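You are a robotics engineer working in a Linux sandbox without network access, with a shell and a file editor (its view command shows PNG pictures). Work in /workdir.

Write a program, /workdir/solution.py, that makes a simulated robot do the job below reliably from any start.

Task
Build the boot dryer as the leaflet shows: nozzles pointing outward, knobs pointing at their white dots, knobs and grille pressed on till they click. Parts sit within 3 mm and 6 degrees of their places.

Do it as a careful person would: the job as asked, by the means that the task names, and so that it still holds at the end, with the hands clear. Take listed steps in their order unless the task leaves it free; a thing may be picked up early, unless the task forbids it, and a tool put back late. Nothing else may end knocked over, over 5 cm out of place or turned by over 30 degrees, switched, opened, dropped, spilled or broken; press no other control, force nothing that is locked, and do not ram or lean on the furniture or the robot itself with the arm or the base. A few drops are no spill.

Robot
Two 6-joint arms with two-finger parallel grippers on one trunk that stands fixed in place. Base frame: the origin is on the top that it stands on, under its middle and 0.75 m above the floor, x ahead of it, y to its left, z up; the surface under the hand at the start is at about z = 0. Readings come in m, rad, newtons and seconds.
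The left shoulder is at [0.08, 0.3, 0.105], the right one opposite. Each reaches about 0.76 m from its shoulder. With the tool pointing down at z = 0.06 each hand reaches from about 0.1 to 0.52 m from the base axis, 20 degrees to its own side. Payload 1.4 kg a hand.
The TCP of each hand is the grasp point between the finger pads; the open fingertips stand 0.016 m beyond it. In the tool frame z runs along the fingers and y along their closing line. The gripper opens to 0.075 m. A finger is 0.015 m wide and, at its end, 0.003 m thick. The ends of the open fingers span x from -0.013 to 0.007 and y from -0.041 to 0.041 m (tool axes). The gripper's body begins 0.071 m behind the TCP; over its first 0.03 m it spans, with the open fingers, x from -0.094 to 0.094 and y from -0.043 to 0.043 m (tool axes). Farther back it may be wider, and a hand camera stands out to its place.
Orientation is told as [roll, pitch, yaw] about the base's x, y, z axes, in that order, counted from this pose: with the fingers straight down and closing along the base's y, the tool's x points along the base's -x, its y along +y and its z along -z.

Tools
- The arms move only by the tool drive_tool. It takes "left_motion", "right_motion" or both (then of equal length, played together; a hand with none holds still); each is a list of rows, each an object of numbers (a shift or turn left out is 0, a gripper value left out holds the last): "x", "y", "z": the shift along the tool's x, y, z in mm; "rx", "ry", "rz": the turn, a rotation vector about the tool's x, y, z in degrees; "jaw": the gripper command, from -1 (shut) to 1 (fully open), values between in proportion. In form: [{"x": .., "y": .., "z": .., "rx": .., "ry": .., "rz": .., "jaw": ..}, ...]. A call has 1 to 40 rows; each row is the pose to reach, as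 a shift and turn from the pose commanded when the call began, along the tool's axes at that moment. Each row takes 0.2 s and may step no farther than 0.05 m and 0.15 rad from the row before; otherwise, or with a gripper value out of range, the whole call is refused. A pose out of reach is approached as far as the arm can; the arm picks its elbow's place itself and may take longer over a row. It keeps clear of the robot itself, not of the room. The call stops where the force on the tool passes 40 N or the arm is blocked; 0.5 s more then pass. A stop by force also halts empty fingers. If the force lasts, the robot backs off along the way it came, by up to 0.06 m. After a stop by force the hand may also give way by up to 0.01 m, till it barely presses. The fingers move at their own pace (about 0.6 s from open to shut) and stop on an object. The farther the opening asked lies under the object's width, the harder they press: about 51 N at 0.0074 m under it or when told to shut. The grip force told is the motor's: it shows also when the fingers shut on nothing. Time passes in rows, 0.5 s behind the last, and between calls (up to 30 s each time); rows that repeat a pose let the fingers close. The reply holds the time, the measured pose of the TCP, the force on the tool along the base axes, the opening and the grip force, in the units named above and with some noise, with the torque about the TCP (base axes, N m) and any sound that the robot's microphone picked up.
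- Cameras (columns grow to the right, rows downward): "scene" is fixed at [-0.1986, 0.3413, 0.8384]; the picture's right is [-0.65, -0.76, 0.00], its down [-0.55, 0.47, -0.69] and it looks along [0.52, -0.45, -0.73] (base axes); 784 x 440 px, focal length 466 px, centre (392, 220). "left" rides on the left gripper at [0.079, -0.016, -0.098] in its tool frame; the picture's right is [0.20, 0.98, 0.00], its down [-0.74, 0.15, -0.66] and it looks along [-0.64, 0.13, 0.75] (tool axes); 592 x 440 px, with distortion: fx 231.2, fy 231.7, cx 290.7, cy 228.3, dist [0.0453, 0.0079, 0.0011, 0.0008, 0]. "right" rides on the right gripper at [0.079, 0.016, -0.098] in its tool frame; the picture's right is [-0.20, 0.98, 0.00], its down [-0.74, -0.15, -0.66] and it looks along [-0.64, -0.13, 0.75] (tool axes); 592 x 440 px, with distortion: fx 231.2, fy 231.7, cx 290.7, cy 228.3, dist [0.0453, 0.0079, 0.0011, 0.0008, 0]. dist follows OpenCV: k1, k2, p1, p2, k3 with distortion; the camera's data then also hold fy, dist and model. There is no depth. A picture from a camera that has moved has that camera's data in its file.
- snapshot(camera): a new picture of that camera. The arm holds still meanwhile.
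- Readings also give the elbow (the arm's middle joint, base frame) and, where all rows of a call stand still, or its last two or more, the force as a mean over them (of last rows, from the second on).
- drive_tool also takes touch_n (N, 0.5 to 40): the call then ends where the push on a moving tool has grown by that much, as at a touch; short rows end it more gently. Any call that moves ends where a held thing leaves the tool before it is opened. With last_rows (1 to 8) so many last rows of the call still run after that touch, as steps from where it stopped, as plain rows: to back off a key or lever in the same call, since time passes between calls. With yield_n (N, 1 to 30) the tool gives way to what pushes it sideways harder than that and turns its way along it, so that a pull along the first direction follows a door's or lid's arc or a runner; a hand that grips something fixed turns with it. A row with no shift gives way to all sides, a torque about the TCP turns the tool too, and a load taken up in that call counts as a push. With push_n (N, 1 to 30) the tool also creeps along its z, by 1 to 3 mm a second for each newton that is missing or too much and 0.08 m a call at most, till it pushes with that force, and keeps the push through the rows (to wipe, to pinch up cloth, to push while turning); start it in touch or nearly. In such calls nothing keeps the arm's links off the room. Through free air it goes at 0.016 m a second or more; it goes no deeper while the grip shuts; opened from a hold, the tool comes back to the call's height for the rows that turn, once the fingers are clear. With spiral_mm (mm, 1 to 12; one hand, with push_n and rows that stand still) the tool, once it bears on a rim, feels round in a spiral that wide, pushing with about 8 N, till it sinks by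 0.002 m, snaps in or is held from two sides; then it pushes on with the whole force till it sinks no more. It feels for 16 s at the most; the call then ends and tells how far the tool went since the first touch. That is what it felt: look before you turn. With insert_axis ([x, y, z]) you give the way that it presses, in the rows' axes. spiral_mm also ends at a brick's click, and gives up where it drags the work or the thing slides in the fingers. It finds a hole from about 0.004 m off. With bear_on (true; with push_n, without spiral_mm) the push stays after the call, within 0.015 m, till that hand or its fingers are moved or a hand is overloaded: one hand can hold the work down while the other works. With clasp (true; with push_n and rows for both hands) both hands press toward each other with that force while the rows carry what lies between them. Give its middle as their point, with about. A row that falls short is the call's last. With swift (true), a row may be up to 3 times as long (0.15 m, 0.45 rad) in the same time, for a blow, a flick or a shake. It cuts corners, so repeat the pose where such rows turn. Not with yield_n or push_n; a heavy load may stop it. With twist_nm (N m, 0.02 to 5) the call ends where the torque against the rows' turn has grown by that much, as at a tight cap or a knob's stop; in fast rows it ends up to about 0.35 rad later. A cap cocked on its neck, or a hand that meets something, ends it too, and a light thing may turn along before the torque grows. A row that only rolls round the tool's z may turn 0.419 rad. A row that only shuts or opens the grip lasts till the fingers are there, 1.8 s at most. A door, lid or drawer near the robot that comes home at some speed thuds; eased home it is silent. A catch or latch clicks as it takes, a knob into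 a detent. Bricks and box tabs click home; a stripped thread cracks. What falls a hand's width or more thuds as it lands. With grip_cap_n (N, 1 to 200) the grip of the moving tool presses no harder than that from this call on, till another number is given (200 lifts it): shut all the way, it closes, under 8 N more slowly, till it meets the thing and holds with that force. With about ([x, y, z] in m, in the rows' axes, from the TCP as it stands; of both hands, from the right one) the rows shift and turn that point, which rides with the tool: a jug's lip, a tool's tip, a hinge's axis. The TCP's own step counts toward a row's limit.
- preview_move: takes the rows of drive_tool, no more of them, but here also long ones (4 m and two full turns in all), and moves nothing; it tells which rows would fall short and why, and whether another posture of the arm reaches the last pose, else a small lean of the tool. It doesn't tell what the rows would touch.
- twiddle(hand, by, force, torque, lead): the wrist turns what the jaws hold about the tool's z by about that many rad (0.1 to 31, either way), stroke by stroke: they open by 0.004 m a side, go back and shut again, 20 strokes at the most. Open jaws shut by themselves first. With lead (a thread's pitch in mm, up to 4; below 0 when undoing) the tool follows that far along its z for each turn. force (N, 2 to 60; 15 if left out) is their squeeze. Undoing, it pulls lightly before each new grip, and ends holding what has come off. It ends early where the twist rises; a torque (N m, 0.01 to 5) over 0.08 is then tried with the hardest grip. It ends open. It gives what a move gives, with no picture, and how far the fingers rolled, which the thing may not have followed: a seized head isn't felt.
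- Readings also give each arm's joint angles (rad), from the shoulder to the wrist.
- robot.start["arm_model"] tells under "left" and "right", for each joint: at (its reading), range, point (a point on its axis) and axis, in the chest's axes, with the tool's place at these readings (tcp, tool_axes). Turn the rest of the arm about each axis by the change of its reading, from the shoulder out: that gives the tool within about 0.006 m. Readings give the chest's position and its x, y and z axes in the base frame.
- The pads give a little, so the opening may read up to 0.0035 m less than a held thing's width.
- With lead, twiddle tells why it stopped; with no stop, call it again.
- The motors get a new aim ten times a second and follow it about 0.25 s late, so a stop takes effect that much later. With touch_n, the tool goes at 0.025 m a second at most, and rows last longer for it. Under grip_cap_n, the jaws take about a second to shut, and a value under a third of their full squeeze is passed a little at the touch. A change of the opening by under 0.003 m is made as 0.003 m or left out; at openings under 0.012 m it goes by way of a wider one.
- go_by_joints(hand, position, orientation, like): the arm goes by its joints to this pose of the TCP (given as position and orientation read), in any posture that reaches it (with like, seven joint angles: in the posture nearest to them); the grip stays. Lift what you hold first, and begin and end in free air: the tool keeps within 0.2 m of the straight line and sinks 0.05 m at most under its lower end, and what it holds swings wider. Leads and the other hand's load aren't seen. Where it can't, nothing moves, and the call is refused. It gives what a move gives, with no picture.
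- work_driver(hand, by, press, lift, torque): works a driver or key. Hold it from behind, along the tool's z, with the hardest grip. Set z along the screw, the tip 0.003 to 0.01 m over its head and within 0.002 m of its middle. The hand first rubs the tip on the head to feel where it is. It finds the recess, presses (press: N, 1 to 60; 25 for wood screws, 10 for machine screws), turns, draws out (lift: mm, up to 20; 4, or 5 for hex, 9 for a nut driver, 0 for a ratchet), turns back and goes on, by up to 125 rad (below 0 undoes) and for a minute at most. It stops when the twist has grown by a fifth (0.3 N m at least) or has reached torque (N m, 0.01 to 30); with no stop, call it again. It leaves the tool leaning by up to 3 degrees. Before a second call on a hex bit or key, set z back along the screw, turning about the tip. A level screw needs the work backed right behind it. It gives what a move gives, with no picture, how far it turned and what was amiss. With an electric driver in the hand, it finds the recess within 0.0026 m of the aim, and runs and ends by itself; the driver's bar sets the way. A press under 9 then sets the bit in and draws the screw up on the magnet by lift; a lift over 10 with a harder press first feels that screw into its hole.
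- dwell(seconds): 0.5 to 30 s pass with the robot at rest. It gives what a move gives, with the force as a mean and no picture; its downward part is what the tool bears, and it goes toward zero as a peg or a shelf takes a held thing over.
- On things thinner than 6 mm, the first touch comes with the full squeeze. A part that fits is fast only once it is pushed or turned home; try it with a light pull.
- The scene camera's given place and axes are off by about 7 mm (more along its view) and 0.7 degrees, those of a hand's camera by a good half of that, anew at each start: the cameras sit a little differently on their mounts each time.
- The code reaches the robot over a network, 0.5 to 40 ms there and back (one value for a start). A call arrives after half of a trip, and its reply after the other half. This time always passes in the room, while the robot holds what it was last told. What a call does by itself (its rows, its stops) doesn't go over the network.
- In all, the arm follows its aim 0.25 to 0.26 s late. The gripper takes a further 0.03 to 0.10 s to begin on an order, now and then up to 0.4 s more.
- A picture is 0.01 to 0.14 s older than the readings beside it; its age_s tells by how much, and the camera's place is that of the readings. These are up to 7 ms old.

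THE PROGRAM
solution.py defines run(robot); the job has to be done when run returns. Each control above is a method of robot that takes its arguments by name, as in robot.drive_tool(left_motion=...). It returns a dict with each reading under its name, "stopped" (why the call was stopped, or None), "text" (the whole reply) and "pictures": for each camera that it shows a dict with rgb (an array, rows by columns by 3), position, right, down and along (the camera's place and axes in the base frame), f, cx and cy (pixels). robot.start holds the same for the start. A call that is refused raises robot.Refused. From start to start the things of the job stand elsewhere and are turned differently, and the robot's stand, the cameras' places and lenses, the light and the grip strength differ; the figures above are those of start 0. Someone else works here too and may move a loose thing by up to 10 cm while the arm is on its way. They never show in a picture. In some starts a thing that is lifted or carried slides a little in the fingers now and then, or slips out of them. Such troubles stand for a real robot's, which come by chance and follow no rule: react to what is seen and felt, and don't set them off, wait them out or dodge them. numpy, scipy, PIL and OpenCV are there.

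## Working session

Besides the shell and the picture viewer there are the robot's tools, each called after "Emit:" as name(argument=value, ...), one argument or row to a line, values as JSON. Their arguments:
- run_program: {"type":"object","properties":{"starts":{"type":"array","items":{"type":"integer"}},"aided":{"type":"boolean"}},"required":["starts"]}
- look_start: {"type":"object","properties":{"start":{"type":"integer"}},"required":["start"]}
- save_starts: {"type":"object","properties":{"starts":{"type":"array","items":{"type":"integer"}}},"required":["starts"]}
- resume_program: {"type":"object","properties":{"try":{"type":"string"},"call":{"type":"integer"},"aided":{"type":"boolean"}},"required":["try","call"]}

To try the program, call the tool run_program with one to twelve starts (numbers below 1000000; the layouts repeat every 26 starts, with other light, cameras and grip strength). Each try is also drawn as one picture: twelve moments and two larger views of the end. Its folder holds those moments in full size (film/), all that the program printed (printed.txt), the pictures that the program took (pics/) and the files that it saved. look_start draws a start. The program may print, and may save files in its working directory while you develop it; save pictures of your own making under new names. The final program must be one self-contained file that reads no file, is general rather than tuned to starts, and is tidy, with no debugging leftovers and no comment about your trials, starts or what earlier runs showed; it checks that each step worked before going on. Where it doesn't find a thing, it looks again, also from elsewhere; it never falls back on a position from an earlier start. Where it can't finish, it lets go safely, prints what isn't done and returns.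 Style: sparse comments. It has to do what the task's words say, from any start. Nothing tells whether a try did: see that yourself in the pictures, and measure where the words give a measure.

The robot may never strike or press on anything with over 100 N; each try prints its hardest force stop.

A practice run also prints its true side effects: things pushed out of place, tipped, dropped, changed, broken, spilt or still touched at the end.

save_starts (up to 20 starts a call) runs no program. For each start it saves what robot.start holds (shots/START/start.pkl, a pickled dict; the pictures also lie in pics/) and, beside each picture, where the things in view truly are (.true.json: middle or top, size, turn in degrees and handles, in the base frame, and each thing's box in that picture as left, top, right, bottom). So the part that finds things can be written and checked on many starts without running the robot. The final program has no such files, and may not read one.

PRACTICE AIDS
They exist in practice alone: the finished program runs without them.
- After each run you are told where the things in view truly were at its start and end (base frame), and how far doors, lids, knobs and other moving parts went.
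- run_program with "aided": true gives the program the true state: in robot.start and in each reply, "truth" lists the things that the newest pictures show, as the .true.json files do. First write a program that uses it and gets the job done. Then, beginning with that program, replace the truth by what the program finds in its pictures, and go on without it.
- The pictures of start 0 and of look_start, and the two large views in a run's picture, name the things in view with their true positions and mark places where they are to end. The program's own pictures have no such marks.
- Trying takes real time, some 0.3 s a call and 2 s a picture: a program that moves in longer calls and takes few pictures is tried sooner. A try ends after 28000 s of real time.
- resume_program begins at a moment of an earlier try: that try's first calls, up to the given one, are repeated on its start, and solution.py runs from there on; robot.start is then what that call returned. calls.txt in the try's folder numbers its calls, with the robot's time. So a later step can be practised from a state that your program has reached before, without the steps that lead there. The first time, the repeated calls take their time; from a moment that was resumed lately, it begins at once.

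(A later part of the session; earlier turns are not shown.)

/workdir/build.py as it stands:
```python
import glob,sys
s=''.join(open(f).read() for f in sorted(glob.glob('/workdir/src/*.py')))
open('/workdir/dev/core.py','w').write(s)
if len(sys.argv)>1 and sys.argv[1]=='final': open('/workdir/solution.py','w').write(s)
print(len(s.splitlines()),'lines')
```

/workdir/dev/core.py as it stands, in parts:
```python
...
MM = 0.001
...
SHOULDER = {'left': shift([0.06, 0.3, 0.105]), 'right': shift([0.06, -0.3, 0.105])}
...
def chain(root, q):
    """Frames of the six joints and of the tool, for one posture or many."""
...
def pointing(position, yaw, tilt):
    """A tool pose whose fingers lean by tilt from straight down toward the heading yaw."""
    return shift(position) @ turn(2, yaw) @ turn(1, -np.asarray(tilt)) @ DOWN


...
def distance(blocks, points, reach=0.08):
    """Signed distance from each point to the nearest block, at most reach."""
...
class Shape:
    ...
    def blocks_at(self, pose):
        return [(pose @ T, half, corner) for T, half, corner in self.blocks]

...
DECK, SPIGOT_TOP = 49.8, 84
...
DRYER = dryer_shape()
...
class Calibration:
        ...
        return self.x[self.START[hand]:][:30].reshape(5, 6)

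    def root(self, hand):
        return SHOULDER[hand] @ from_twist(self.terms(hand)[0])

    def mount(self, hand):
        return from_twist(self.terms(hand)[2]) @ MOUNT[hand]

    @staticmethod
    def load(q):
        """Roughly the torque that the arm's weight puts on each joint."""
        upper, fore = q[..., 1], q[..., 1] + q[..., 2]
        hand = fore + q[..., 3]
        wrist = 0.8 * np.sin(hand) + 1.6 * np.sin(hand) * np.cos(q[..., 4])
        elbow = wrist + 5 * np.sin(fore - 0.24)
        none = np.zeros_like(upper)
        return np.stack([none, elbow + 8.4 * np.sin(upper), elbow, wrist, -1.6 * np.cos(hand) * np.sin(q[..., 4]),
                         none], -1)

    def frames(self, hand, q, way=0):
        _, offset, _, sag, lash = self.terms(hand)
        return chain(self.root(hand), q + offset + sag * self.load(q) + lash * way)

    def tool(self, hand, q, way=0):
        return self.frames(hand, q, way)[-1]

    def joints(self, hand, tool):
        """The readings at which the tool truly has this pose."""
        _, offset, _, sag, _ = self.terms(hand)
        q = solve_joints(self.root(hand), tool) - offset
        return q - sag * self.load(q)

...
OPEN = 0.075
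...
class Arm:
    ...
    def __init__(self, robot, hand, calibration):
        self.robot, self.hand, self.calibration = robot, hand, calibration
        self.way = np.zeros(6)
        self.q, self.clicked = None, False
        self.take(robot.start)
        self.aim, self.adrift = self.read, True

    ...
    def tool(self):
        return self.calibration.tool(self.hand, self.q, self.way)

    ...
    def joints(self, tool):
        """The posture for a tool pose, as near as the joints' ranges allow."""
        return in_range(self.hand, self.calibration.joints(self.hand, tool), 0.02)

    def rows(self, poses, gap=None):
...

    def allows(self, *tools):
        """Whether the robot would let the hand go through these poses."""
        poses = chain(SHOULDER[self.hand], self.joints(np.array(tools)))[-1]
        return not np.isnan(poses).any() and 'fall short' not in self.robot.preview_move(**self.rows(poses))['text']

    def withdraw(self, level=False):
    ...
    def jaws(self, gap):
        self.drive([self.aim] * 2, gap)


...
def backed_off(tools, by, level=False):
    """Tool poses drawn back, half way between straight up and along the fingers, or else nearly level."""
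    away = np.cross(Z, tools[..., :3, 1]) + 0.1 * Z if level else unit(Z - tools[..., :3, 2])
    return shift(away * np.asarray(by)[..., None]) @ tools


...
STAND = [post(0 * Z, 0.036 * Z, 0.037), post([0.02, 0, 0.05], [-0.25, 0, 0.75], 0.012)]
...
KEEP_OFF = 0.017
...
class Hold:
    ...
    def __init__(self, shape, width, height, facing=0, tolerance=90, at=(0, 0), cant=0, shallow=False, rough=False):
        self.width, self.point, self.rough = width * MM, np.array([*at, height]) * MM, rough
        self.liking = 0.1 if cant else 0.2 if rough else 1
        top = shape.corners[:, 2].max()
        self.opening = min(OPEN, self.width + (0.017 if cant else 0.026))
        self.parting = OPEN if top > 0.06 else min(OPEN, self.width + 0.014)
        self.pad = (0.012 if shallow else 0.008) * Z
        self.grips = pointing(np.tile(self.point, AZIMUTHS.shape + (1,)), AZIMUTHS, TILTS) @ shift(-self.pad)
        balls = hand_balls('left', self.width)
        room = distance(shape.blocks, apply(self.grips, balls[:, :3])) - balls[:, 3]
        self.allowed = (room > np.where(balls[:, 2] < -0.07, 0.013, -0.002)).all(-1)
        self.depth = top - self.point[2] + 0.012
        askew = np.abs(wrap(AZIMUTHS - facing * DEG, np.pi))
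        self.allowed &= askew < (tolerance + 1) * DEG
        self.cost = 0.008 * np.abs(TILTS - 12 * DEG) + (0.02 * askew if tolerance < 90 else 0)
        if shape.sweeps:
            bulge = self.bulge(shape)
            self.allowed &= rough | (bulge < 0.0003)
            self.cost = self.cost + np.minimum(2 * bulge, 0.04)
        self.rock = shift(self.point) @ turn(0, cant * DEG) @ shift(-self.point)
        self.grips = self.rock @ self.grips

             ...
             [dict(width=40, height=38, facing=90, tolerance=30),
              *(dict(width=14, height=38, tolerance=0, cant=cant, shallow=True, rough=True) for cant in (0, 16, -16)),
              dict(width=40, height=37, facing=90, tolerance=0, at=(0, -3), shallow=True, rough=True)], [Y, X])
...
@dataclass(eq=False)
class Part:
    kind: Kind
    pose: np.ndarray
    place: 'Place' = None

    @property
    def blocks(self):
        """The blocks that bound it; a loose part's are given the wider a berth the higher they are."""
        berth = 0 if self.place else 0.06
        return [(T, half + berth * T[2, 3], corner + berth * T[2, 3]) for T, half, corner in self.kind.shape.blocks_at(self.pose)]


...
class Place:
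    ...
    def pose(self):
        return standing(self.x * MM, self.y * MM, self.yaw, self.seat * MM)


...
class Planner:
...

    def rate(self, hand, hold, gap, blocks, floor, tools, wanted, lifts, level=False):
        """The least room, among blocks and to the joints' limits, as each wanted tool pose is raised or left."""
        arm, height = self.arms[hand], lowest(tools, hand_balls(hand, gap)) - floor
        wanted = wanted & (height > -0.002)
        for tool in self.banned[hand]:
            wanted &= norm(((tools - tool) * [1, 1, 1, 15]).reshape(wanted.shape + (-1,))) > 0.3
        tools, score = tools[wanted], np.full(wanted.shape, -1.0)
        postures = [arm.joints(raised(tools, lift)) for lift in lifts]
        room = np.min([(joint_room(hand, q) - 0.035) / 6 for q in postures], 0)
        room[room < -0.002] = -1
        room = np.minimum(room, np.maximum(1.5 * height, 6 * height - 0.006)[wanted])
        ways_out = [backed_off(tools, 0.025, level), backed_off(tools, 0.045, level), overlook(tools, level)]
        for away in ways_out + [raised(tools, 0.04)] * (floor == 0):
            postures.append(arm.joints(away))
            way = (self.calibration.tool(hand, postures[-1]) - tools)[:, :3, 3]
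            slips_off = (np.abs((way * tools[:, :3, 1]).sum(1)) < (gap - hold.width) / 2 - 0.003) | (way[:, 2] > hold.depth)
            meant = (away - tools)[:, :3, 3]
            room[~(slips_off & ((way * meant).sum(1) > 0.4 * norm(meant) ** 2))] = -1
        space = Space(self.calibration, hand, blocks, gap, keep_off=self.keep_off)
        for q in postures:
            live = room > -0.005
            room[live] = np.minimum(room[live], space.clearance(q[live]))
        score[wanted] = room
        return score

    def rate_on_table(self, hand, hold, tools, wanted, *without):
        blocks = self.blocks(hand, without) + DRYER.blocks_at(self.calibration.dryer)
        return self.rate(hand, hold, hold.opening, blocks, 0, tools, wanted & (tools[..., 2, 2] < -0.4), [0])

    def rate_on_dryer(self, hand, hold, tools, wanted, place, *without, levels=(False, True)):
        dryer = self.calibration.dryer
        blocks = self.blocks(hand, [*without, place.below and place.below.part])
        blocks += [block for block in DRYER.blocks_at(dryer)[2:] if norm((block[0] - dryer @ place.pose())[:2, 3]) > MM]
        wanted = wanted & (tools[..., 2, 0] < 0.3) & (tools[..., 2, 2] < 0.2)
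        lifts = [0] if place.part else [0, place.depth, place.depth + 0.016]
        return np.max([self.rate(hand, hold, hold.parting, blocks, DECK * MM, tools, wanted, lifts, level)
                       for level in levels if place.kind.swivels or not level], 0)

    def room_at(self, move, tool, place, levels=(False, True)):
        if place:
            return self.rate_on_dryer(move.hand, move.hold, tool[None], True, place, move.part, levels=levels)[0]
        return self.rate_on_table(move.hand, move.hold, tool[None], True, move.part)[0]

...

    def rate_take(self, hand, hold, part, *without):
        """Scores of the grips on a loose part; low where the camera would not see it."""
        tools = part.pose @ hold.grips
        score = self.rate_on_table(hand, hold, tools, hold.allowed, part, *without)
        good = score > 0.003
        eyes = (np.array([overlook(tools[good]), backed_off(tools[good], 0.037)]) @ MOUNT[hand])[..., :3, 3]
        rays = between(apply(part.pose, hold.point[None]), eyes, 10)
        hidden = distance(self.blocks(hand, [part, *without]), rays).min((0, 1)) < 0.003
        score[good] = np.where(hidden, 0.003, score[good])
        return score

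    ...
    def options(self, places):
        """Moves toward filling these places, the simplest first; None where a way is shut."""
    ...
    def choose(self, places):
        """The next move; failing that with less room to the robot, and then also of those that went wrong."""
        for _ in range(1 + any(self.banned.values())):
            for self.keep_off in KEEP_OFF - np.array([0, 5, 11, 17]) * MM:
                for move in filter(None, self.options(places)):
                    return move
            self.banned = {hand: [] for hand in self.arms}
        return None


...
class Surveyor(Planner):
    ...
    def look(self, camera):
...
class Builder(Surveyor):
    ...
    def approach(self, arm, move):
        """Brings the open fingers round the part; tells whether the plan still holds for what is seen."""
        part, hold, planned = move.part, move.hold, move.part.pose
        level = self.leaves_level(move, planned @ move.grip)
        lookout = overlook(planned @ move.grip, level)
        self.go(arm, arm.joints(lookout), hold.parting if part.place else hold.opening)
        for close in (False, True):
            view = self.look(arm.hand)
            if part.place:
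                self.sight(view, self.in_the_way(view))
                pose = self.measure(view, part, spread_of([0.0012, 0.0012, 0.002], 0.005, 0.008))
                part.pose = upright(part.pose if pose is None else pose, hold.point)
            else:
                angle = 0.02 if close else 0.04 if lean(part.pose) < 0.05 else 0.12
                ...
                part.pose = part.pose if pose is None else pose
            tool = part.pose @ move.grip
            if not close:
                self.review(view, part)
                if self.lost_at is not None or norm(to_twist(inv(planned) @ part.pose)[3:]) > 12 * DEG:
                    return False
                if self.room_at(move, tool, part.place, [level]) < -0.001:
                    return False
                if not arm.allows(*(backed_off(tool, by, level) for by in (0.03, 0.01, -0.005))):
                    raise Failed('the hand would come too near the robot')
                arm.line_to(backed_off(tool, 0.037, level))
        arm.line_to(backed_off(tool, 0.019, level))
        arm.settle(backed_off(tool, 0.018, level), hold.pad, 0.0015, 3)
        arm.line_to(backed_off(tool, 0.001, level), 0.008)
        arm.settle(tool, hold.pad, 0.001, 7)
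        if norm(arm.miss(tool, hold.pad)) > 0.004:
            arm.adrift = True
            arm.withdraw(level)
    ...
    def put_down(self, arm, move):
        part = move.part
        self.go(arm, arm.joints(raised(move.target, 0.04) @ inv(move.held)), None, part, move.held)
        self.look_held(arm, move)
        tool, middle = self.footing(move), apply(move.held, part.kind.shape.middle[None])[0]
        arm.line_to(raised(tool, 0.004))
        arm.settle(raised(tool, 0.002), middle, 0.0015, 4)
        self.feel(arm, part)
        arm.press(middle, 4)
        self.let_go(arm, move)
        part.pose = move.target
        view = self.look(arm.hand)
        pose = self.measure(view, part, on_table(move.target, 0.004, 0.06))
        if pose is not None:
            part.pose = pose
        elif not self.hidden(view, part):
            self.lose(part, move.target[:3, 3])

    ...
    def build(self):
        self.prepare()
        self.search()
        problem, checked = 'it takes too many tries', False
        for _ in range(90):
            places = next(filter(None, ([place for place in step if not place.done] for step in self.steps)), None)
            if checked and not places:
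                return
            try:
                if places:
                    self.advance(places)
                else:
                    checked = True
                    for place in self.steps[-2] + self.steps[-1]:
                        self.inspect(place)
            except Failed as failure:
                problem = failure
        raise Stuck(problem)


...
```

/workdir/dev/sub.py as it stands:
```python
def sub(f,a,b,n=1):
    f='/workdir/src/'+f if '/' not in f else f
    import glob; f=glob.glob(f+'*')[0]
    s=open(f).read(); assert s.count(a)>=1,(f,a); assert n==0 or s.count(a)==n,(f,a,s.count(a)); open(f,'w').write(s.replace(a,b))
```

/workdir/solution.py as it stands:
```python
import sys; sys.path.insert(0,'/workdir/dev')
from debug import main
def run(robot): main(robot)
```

```bash
cd /workdir/dev; python3 - <<'EOF'
from sub import sub
sub('40',"""        self.q, self.clicked = None, False
""","""        self.q, self.clicked, self.asked = None, False, {}
""")
sub('40','''    def allows(self, *tools):
        """Whether the robot would let the hand go through these poses."""
        poses = chain(SHOULDER[self.hand], self.joints(np.array(tools)))[-1]
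        return not np.isnan(poses).any() and 'fall short' not in self.robot.preview_move(**self.rows(poses))['text']
''','''    def allows(self, *tools, refusal='fall short'):
        """Whether the robot would let the hand go through these poses."""
        poses = chain(SHOULDER[self.hand], self.joints(np.array(tools)))[-1]
        return not np.isnan(poses).any() and refusal not in self.robot.preview_move(**self.rows(poses))['text']

    def reaches(self, tool, gap):
        """Whether the robot would let the hand have this pose with its jaws at a gap, by whatever way."""
        key = gap, tool.round(4).tobytes()
        if key not in self.asked:
            if abs(self.gap - gap) > 0.003:
                self.jaws(gap)
            self.asked[key] = self.allows(tool, refusal='no clear posture')
        return self.asked[key]
''')
sub('60',"        self.liking = 0.1 if cant else 0.2 if rough else 1\n","        self.liking = 0.2 - abs(cant) / 200 if rough else 1\n")
sub('60',"""        self.parting = OPEN""","""        self.narrow = min(OPEN, self.width + (0.017 if cant else 0.011))
        self.parting = OPEN""")
sub('60',"for cant in (0, 16, -16))","for cant in (0, 16, -16, 28, -28))")
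sub('60','''class Part:
    kind: Kind
    pose: np.ndarray
    place: 'Place' = None
''','''class Part:
    """One of the parts; a cramped one stands so near the robot that the robot is asked about each grip."""
    kind: Kind
    pose: np.ndarray
    place: 'Place' = None
    cramped: bool = False
''')
sub('65',"def rate(self, hand, hold, gap, blocks, floor, tools, wanted, lifts, level=False):","def rate(self, hand, hold, gap, blocks, keep_off, floor, tools, wanted, lifts, level=False):")
sub('65',"keep_off=self.keep_off)","keep_off=keep_off)")
sub('65','''    def rate_on_table(self, hand, hold, tools, wanted, *without):
        blocks = self.blocks(hand, without) + DRYER.blocks_at(self.calibration.dryer)
        return self.rate(hand, hold, hold.opening, blocks, 0, tools, wanted & (tools[..., 2, 2] < -0.4), [0])
''','''    def rate_on_table(self, hand, hold, tools, wanted, *without, cramped=False):
        blocks = self.blocks(hand, without) + DRYER.blocks_at(self.calibration.dryer)
        gap, keep_off = (hold.narrow, -0.002) if cramped else (hold.opening, self.keep_off)
        return self.rate(hand, hold, gap, blocks, keep_off, 0, tools, wanted & (tools[..., 2, 2] < -0.4), [0])
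''')
sub('65',"self.rate(hand, hold, hold.parting, blocks, DECK * MM, tools, wanted, lifts, level)","self.rate(hand, hold, hold.parting, blocks, self.keep_off, DECK * MM, tools, wanted, lifts, level)")
sub('65',"tool[None], True, move.part)[0]","tool[None], True, move.part, cramped=move.part.cramped)[0]")
sub('65','''        score = self.rate_on_table(hand, hold, tools, hold.allowed, part, *without)
        good = score > 0.003
''','''        score = self.rate_on_table(hand, hold, tools, hold.allowed, part, *without, cramped=part.cramped)
        if part.cramped:
            score = self.screen(self.arms[hand], hold.narrow, tools, score)
        good = score > 0.003
''')
sub('65','''    def rate_take(self, hand''','''    @staticmethod
    def screen(arm, gap, tools, score):
        """Keeps those of the best grips that the robot allows; one that it only just allows scores low."""
        kept = np.full(score.shape, -1.0)
        for k in sorted(zip(*np.nonzero(score > 0.002)), key=lambda k: -score[k])[:80]:
            if all(arm.reaches(backed_off(tools[k], by), gap) for by in (0.003, 0.04)):
                kept[k] = score[k] + 0.003 if arm.reaches(backed_off(tools[k], -0.005), gap) else 0.003
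        return kept

    def rate_take(self, hand''')
sub('65','''            for self.keep_off in KEEP_OFF - np.array([0, 5, 11, 17]) * MM:
                for move in filter(None, self.options(places)):
                    return move
''','''            for self.keep_off in (KEEP_OFF, KEEP_OFF - 0.003, 0.005):
                for move in filter(None, self.options(places)):
                    return move
                for part in self.parts:
                    part.cramped |= distance(STAND, part.pose[:3, 3], 0.2) < 0.11
''')
sub('90',"hold.parting if part.place else hold.opening)","hold.parting if part.place else hold.narrow if part.cramped else hold.opening)")
sub('90','''                if not arm.allows(*(backed_off(tool, by, level) for by in (0.03, 0.01, -0.005))):
''','''                if not arm.allows(*backed_off(tool, [0.03, 0.015, 0.005 if part.cramped else -0.005], level)):
                    part.cramped = not part.place
''')
sub('90','''        part.pose = move.target
        view = self.look(arm.hand)''','''        part.pose, part.cramped = move.target, False
        view = self.look(arm.hand)''')
sub('90',"for _ in range(90):","for _ in range(120):")
EOF
cd ..; python3 build.py; cd dev; sed -n 18,24p t14.py | cut -c200-500; python3 - <<'EOF'
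from load import *
T=pointing(np.array([.3,0,.1]),0.3,0.2); print(backed_off(T,[0.03,0.01],True)[:,:3,3]*1000, distance(STAND,np.array([.1,.2,0]),0.2))
EOF
```

```text
2410 lines





 places[0].kind and not p.place][0]; m=Move(0,p,'x',None,np.eye(4),places[0].pose(),places[0])
KEEP_OFF-s.keep_off)/0.006)}"+(f'({(m.score-.06)*1000:.0f})' if m.place and m.score<0.068 else '')
[[271.3  -8.9 103. ]
 [290.4  -3.  101. ]] 0.02059126013724139
```

```bash
cd /workdir && ls && wc -l src/*.py && cat build.py && cat dev/t63.py
```

```text
build.py
d1
dev
pics
runs
shots
solution.py
src
start0
v
   177 src/00_head.py
   292 src/10_shapes.py
   245 src/20_vision.py
   119 src/30_calibration.py
   176 src/40_arm.py
   129 src/50_space.py
   171 src/60_parts.py
   280 src/65_scene.py
   144 src/70_finding.py
   350 src/80_survey.py
   327 src/90_builder.py
  2410 total
import glob,sys
s=''.join(open(f).read() for f in sorted(glob.glob('/workdir/src/*.py')))
open('/workdir/dev/core.py','w').write(s)
if len(sys.argv)>1 and sys.argv[1]=='final': open('/workdir/solution.py','w').write(s)
print(len(s.splitlines()),'lines')
from load import *
from t14 import simulate
import os
Ls=sorted(int(f[:-4]) for f in os.listdir('layouts'))
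for L in (Ls[int(sys.argv[1][1]):: 2] if sys.argv[1][0]=='h' else map(int,sys.argv[1:])):
    r,parts=pickle.load(open(f'layouts/{L}.pkl','rb')); s,d=restore(r,parts); simulate(s,str(L))
```

```bash
cd /workdir && cat src/00_head.py src/40_arm.py src/50_space.py
```

```text
"""Builds the boot dryer from its loose parts.

The hand cameras calibrate the arms on the dryer's base. Each part is then found, gripped, measured
in the fingers, lined up over its place, pushed home and checked by fitting its shape to the pictures.
Lengths are in metres, angles in radians, poses are 4 x 4 matrices in the robot's base frame.
"""
import copy
import itertools
from contextlib import suppress
from dataclasses import dataclass
from functools import cached_property, lru_cache
from types import SimpleNamespace

import cv2
import numpy as np
from scipy.interpolate import BPoly
from scipy.spatial import ConvexHull
from scipy.spatial.transform import Rotation

MM = 0.001
DEG = np.pi / 180
X, Y, Z = np.eye(3)


class Failed(Exception):
    """Something went wrong that another try may put right."""


class Stuck(Exception):
    """There is nothing left to try."""


# ---------------------------------------------------------------- geometry

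def norm(v):
    return np.linalg.norm(v, axis=-1)


def unit(v):
    return v / np.maximum(norm(v), 1e-12)[..., None]


def wrap(angle, period=2 * np.pi):
    return (angle + period / 2) % period - period / 2


def shift(p):
    p = np.asarray(p, float)
    T = np.tile(np.eye(4), p.shape[:-1] + (1, 1))
    T[..., :3, 3] = p
    return T


def turn(axis, angle):
    angle = np.asarray(angle, float)
    T = np.tile(np.eye(4), angle.shape + (1, 1))
    i, j = (axis + 1) % 3, (axis + 2) % 3
    T[..., i, i] = T[..., j, j] = np.cos(angle)
    T[..., j, i] = np.sin(angle)
    T[..., i, j] = -np.sin(angle)
    return T


def standing(x, y, yaw=0.0, z=0.0):
    return shift([x, y, z]) @ turn(2, yaw)


def inv(T):
    out = np.zeros_like(T)
    out[..., :3, :3] = np.swapaxes(T[..., :3, :3], -1, -2)
    out[..., :3, 3] = -np.einsum('...ji,...j->...i', T[..., :3, :3], T[..., :3, 3])
    out[..., 3, 3] = 1
    return out


def apply(T, points):
    return points @ np.swapaxes(T[..., :3, :3], -1, -2) + T[..., None, :3, 3]


def from_twist(x):
    T = shift(x[:3])
    T[:3, :3] = Rotation.from_rotvec(x[3:]).as_matrix()
    return T


def to_twist(T):
    return np.r_[T[:3, 3], Rotation.from_matrix(T[:3, :3]).as_rotvec()]


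def adjoint(T):
    R = T[:3, :3]
    return np.block([[R, np.cross(T[:3, 3], R.T).T], [np.zeros((3, 3)), R]])


def heading(T):
    return np.arctan2(T[..., 1, 0], T[..., 0, 0])


def lean(T):
    return np.arccos(np.clip(T[..., 2, 2], -1, 1))


def circle(n):
    a = (np.arange(n) + 0.5) * 2 * np.pi / n
    return np.c_[np.cos(a), np.sin(a), np.zeros(n)]


def grid(*axes):
    return np.stack(np.meshgrid(*axes, indexing='ij'), -1)


def between(a, b, n):
    return np.linspace(a, b, 2 * n + 1)[1::2]


# ---------------------------------------------------------------- arm kinematics

DOWN = np.diag([-1.0, 1, -1, 1])
SHOULDER = {'left': shift([0.06, 0.3, 0.105]), 'right': shift([0.06, -0.3, 0.105])}
JOINT_AXES = (2, 1, 1, 1, 0, 2)
LINKS = shift([[0, 0, 0], [0.02, 0, 0], [0, 0, 0.264], [-0.06, 0, 0.245], [0, 0, 0.074], [0, 0, 0]])
FLANGE = shift([0.044, 0, 0.1663])
RANGE = {hand: np.array([[low, -1.53, 0.04, -1.535, -1.535, -2.055], [high, 2.05, 3.05, 1.535, 1.535, 2.055]])
         for hand, low, high in (('left', -3.0, 2.55), ('right', -2.55, 3.0))}
MOUNT = {
    hand: from_twist(np.r_[0.0786, 0.0162 * side, -0.0975, Rotation.from_matrix(
        [[-0.2029 * side, -0.7384, -0.6431], [0.9792, -0.1531 * side, -0.1332 * side],
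         [0, -0.6567, 0.7542]]).as_rotvec()])
    for hand, side in (('left', -1), ('right', 1))}


def chain(root, q):
    """Frames of the six joints and of the tool, for one posture or many."""
    frames, T = [], root
    for k, axis in enumerate(JOINT_AXES):
        T = T @ LINKS[k] @ turn(axis, q[..., k])
        frames.append(T)
    return frames + [T @ FLANGE]


def joint_twists(back, frames):
    """Per radian of each joint, the twist of the frame whose inverse is back."""
    return np.array([adjoint(back @ T)[:, 3 + axis] for T, axis in zip(frames, JOINT_AXES)]).T


def solve_joints(root, tool):
    """The elbow-up posture for a tool pose; NaN where it is out of reach."""
    wrist = inv(root) @ tool @ inv(FLANGE)
    x, y, z = np.moveaxis(wrist[..., :3, 3], -1, 0)
    swing = np.arctan2(y, x)
    M = turn(2, -swing) @ wrist
    tip = np.arcsin(np.clip(-M[..., 1, 2], -1, 1))
    pitch = (np.arctan2(M[..., 0, 2], M[..., 2, 2]) + 0.5) % (2 * np.pi) - 0.5
    roll = heading(inv(turn(1, pitch) @ turn(0, tip)) @ M)
    r = np.hypot(x, y) - 0.02 - 0.074 * np.sin(pitch)
    h = z - 0.074 * np.cos(pitch)
    a, b = 0.264, np.hypot(0.06, 0.245)
    c = (r * r + h * h - a * a - b * b) / (2 * a * b)
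    bend = np.arccos(np.where(np.abs(c) < 1, c, np.nan))
    lift = np.arctan2(r, h) - np.arctan2(b * np.sin(bend), a + b * np.cos(bend))
    elbow = bend + np.arctan2(0.06, 0.245)
    return np.stack([swing, lift, elbow, pitch - lift - elbow, tip, roll], -1)


def joint_room(hand, q):
    """Least distance from a joint limit or from a stretched elbow."""
    low, high = RANGE[hand]
    return np.nan_to_num(np.minimum(np.minimum(q - low, high - q).min(-1), (q[..., 2] - 0.5) / 3), nan=-1.0)


def in_range(hand, q, margin):
    return np.clip(q, RANGE[hand][0] + margin, RANGE[hand][1] - margin)


def pointing(position, yaw, tilt):
    """A tool pose whose fingers lean by tilt from straight down toward the heading yaw."""
    return shift(position) @ turn(2, yaw) @ turn(1, -np.asarray(tilt)) @ DOWN


# ---------------------------------------------------------------- motion

OPEN = 0.075
STIFFNESS = np.array([80, 80, 80, 10, 10, 10])
FRICTION = np.array([5.5, 12.5, 14, 12.5, 11, 11]) * 0.001


class Arm:
    """Drives one arm along joint paths, leading each joint by its friction."""

    def __init__(self, robot, hand, calibration):
        self.robot, self.hand, self.calibration = robot, hand, calibration
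        self.way = np.zeros(6)
        self.q, self.clicked, self.asked = None, False, {}
        self.take(robot.start)
        self.aim, self.adrift = self.read, True

    def take(self, reply):
        self.reply = reply
        self.read = shift(reply[self.hand + '_position'])
        self.read[:3, :3] = Rotation.from_euler('xyz', reply[self.hand + '_orientation']).as_matrix() @ DOWN[:3, :3]
        q = solve_joints(SHOULDER[self.hand], self.read)
        if self.q is not None:
            self.way = np.clip(self.way + (q - self.q) / 0.003, -1, 1)
        self.q = q
        self.gap = reply[self.hand + '_finger_gap']
        self.clicked |= 'snap' in reply.get('text', '')

    @property
    def tool(self):
        return self.calibration.tool(self.hand, self.q, self.way)

    @property
    def lead(self):
        """How far each joint's command is ahead of its reading."""
        return solve_joints(SHOULDER[self.hand], self.aim) - self.q

    def joints(self, tool):
        """The posture for a tool pose, as near as the joints' ranges allow."""
        return in_range(self.hand, self.calibration.joints(self.hand, tool), 0.02)

    def rows(self, poses, gap=None):
        rows = []
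        for pose in poses:
            x = to_twist(inv(self.aim) @ pose) / np.repeat([MM, DEG], 3)
            rows.append(dict(zip(('x', 'y', 'z', 'rx', 'ry', 'rz'), x.tolist())))
            if gap is not None:
                rows[-1]['jaw'] = float(np.clip(2 * gap / OPEN - 1, -1, 1))
        return {self.hand + '_motion': rows}

    def drive(self, poses, gap=None, **options):
        """Plays commanded poses; tells whether the arm stopped short."""
        for k in range(0, len(poses), 40):
            part = poses[k:k + 40]
            try:
                self.take(self.robot.drive_tool(**self.rows(part, gap), **options))
            except self.robot.Refused as refusal:
                raise Failed('a move was refused') from refusal
            self.aim = part[-1]
            if self.reply['stopped'] or 'out of reach' in self.reply['text']:
                self.aim, self.adrift = self.read, True
                return True
        return False

    def anchor(self):
        """Makes the commanded pose known again."""
        pose = chain(SHOULDER[self.hand], in_range(self.hand, self.q, 0.01))[-1]
        angles = Rotation.from_matrix((pose @ DOWN)[:3, :3]).as_euler('xyz')
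        self.adrift = False
        with suppress(self.robot.Refused):
            self.take(self.robot.go_by_joints(hand=self.hand, position=pose[:3, 3].tolist(),
                                              orientation=angles.tolist()))
            self.aim = pose

    def command(self, path, step, **options):
        """Runs the commanded joints through the postures of path, step metres a row."""
        if self.adrift:
            self.anchor()
        fine = densify(np.r_[[self.q + self.lead], in_range(self.hand, path, 0.004)], 0.01)
        tools = chain(SHOULDER[self.hand], fine)[-1]
        turns = np.arccos(np.clip((np.einsum('nij,nij->n', tools[1:, :3, :3], tools[:-1, :3, :3]) - 1) / 2, -1, 1))
        cost = np.maximum(norm(np.diff(tools[:, :3, 3], axis=0)) / step, turns / min(0.135, 6 * step))
        cost = np.r_[0, np.cumsum(cost + 1e-9)]
        ease = [0.3, 0.65] if cost[-1] > 4 else []
        steps = np.r_[ease, np.ones(max(1, int(np.ceil(cost[-1] - 2 * sum(ease))))), ease[::-1]]
        marks = np.r_[np.cumsum(steps) / steps.sum(), 1] * cost[-1]
        rows = np.stack([np.interp(marks, cost, column) for column in fine.T], -1)
        return self.drive(chain(SHOULDER[self.hand], rows)[-1], **options)

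    def follow(self, path, step=0.035, **options):
        """Moves the joints themselves along path."""
        path = densify(np.r_[[self.q], path], 0.02)
        moves = np.diff(path, axis=0)
        moving = np.abs(path - path[0]).max(0) > 0.0012
        lead = FRICTION * np.clip(moves / (0.05 * np.abs(moves).max(1, keepdims=True) + 1e-9), -1, 1) * moving
        return self.command(np.r_[[path[0] + lead[0]], path[1:] + lead], step, **options)

    def line_to(self, tool, step=0.012, **options):
        """Moves the tool straight to a pose."""
        return self.follow(self.joints(straight(self.tool, tool))[1:], step, **options)

    def miss(self, tool, point):
        """The way from a point that rides with the tool to where that pose would put it."""
        return (apply(tool, point[None]) - apply(self.tool, point[None]))[0]

    def settle(self, tool, point, within, tries):
        """Steps till the point misses by no more than a distance, which grows with each try and counts less in height."""
        for k in range(tries):
            askew = norm(to_twist(inv(tool) @ self.tool)[3:])
            if norm(self.miss(tool, point) * [1, 1, 0.4]) < within * (1 + 0.2 * k) and askew < DEG:
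                return True
            error = self.joints(tool) - self.joints(self.tool)
            way = np.sign(error) * (np.abs(error) > 0.0015)
            lead = self.lead / FRICTION
            lead = FRICTION * np.where(way == 0, lead.clip(-0.7, 0.7), way * (way * lead).clip(0.85, 1.4))
            if np.isnan(error).any() or self.command([self.q + error * np.abs(way) + lead], 0.015):
                break
        return False

    def press(self, point, force):
        """Bears straight down with a point that rides with the tool, then lets up."""
        *frames, tool = self.calibration.frames(self.hand, self.q)
        lead = -force * joint_twists(shift(-apply(tool, point[None])[0]), frames)[2] / STIFFNESS
        self.command([self.q + lead + np.clip(5 * lead, -FRICTION, FRICTION)], 0.006)
        self.command([self.q], 0.012)

    def allows(self, *tools, refusal='fall short'):
        """Whether the robot would let the hand go through these poses."""
        poses = chain(SHOULDER[self.hand], self.joints(np.array(tools)))[-1]
        return not np.isnan(poses).any() and refusal not in self.robot.preview_move(**self.rows(poses))['text']

    def reaches(self, tool, gap):
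        """Whether the robot would let the hand have this pose with its jaws at a gap, by whatever way."""
        key = gap, tool.round(4).tobytes()
        if key not in self.asked:
            if abs(self.gap - gap) > 0.003:
                self.jaws(gap)
            self.asked[key] = self.allows(tool, refusal='no clear posture')
        return self.asked[key]

    def withdraw(self, level=False):
        """Draws the open fingers back from round a part, by another way if the first is shut."""
        start = self.tool
        for away in (backed_off(start, 0.055, level), start @ shift(-0.055 * Z), raised(start, 0.055)):
            with suppress(Failed):
                self.line_to(away)
            if norm((self.tool - start)[:3, 3]) > 0.025:
                return

    def jaws(self, gap):
        self.drive([self.aim] * 2, gap)


def densify(path, step):
    if np.isnan(path).any():
        raise Failed('a pose is out of reach')
    pieces = [np.linspace(a, b, int(np.abs(b - a).max() / step) + 2)[1:] for a, b in zip(path, path[1:])]
    return np.concatenate([path[:1]] + pieces)


def raised(tools, rise):
    return shift(rise * Z) @ tools


def backed_off(tools, by, level=False):
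    """Tool poses drawn back, half way between straight up and along the fingers, or else nearly level."""
    away = np.cross(Z, tools[..., :3, 1]) + 0.1 * Z if level else unit(Z - tools[..., :3, 2])
    return shift(away * np.asarray(by)[..., None]) @ tools


def straight(a, b, step=0.008):
    x = to_twist(inv(a) @ b)
    n = int(max(norm(x[:3]) / step, norm(x[3:]) / (6 * step))) + 2
    return np.array([a @ from_twist(x * k) for k in np.linspace(0, 1, n)])


# ---------------------------------------------------------------- free space

def finger_balls(gap):
    """Balls (x, y, z, radius) that fill the fingers, in the tool frame."""
    balls = [(-82, 12, -63, 11), (-89, 5, -57, 5), (-89, 20, -57, 5), (1, 20, -57, 5)]
    for z in (14, 7, -2, -14, -29, -46, -62):
        r = min(1.7 + 0.145 * (16 - z), 11)
        near, far = 7.3 - 0.05 * z - r, max(1.02 * z - 18, -68) + r
        balls += [(x, r, z, r) for x in np.linspace(near, far, 2 + int((near - far) / (2 * r + 6)))]
    return np.array([(x, side * (y + gap / MM / 2), z, r) for x, y, z, r in balls for side in (1, -1)]) * MM


def hand_balls(hand, gap):
    y = MOUNT[hand][1, 3] / MM
    palm = [(x, k, -90, 20) for x in (-8, -42, -76) for k in (-30, 0, 30)]
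    palm += [(-85, k, -80, 10) for k in (-34, -11, 11, 34)] + [(x, k, -80, 10) for x in (-59, -25, 3) for k in (-34, 34)]
    camera = [(82, y, -101, 21), (56, y, -112, 12), (32, y, -118, 14)]
    return np.r_[finger_balls(gap), np.array(palm + camera + [(-44, 0, -130, 38)]) * MM]


def lowest(tools, balls):
    """The height of the hand's lowest point, with more to spare under the palm than under the fingers."""
    radii = balls[:, 3] + 0.011 * (balls[:, 2] < -0.07)
    return (tools[..., 2, :3] @ balls[:, :3].T - radii).min(-1) + tools[..., 2, 3]


ARM_BALLS = {1: [(0, 0, 130, 45), (0, 0, 200, 45)],
             2: [(0, 0, 0, 52), (-55, 0, 20, 48), (-60, 0, 80, 42), (-60, 0, 135, 40), (-60, 0, 190, 40)],
             3: [(0, 0, 0, 54), (-58, 0, 66, 46)], 4: [(0, 0, 0, 40)]}
TABLE = slab([-2, -2, -1], [2, 2, 0])
STAND = [post(0 * Z, 0.036 * Z, 0.037), post([0.02, 0, 0.05], [-0.25, 0, 0.75], 0.012)]
for y in (0.3, -0.3):
    STAND += [slab([0.038, y - 0.09, 0], [0.082, y + 0.09, 0.043]), post([0.063, y, 0], [0.063, y, 0.123], 0.044)]
KEEP_OFF = 0.017
TALLEST = 0.105


class Space:
    """The room that one arm has among a set of blocks, with its jaws at a gap and perhaps holding points."""

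    def __init__(self, calibration, hand, blocks, gap, held=np.zeros((0, 3)), keep_off=KEEP_OFF):
        self.calibration, self.hand, self.blocks, self.keep_off = calibration, hand, blocks, keep_off
        self.tool_balls = np.r_[hand_balls(hand, gap), np.c_[held, np.zeros(len(held))]]

    def balls(self, frames):
        groups = [(frames[k], np.array(balls) * MM) for k, balls in ARM_BALLS.items()] + [(frames[-1], self.tool_balls)]
        return (np.concatenate([apply(T, balls[:, :3]) for T, balls in groups], -2),
                np.concatenate([balls[:, 3] for _, balls in groups]))

    def clearance(self, q):
        """Room to the blocks, and to where the robot, going by its readings, stops short of its stand or arm."""
        centres, radii = self.balls(self.calibration.frames(self.hand, q))
        room = (distance(self.blocks, centres) - radii).min(-1)
        centres, _ = self.balls(chain(SHOULDER[self.hand], q))
        stand = (distance(STAND, centres[..., 2:, :], 0.1) - radii[2:]).min(-1)
        bulky = centres[..., np.isin(radii, (0.020, 0.021)), None, :]
        own = (norm(bulky - centres[..., None, :7, :]) - radii[:7] - 0.015).min((-1, -2))
        return np.minimum(room, np.minimum(stand, own) - self.keep_off)

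    def height(self, q):
        """How far the hand and its load are over the table."""
        return lowest(self.calibration.tool(self.hand, q), self.tool_balls)

    def route(self, start, goal):
        """Postures from start to goal with free straight joint moves between them, high over the table."""
        ends = np.array([start, goal])
        tools, rooms, heights = self.calibration.tool(self.hand, ends), self.clearance(ends), self.height(ends)
        lifted = self.calibration.joints(self.hand, shift(np.arange(1, 7)[:, None, None] * 0.025 * Z) @ tools)
        lifted = np.where(np.isnan(lifted), ends, in_range(self.hand, lifted, 0.05))
        rng = np.random.default_rng(0)

        def free(q):
            away = self.calibration.tool(self.hand, q)[:, None, :3, 3] - tools[:, :3, 3]
            high = self.height(q) > np.minimum(TALLEST, (heights - 0.01 + 0.6 * norm(away[..., :2])).min(1))
            inside = joint_room(self.hand, q) > min(0.04, joint_room(self.hand, ends).min() - 0.001)
            return high & inside & (self.clearance(q) > np.minimum(margin, (rooms - 0.002 + 0.1 * norm(away)).min(1)))

        for margin in (0.018, 0.013, 0.008):
            path = find_way(ends, lifted, free, rng)
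            if path is not None:
                return cut_corners(path, free)
        raise Failed('there is no free path')


def free_part(a, b, free):
    """The postures on the line from a to b up to the first that isn't free, and whether that is all of it."""
    line = densify(np.array([a, b]), 0.03)
    for k in range(1, len(line), 12):
        good = free(line[k:k + 12])
        if not good.all():
            return line[:k + good.argmin()], False
    return line, True


def find_way(ends, hints, free, rng):
    """Grows a tree of free moves from each end, first toward the hints, till the two meet."""
    trees = [[[end]] for end in ends]

    def grow(tree, target):
        branch = min(tree, key=lambda branch: norm((branch[-1] - target) * [1, 1, 0.8, 0.5, 0.4, 0.25]))
        line, whole = free_part(branch[-1], target, free)
        if whole or len(line) > 4:
            branch = branch + [line[-1 if whole else -3]]
            tree.append(branch)
        return branch, whole

    for k in range(600):
        side = k % 2
        target = trees[side][rng.integers(len(trees[side]))][-1] + rng.normal(0, 0.6, 6) * rng.random() - [0, 0.1, 0, 0, 0, 0]
        known = len(trees[side])
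        near, _ = grow(trees[side], hints[k // 2, side] if k < 2 * len(hints) else target)
        if len(trees[side]) > known:
            far, met = grow(trees[1 - side], near[-1])
            if met:
                return np.array(near + far[-2::-1])[::1 - 2 * side]
    return None


def cut_corners(path, free):
    """The postures after the first on a shorter way along a free path."""
    for _ in range(2):
        dense, kept = densify(path, 0.25), [0]
        while kept[-1] < len(dense) - 1:
            ahead = range(len(dense) - 1, kept[-1] + 1, -1)
            kept.append(next((k for k in ahead if free_part(dense[kept[-1]], dense[k], free)[1]), kept[-1] + 1))
        path = dense[kept[::-1]]
    return path[1:]
```

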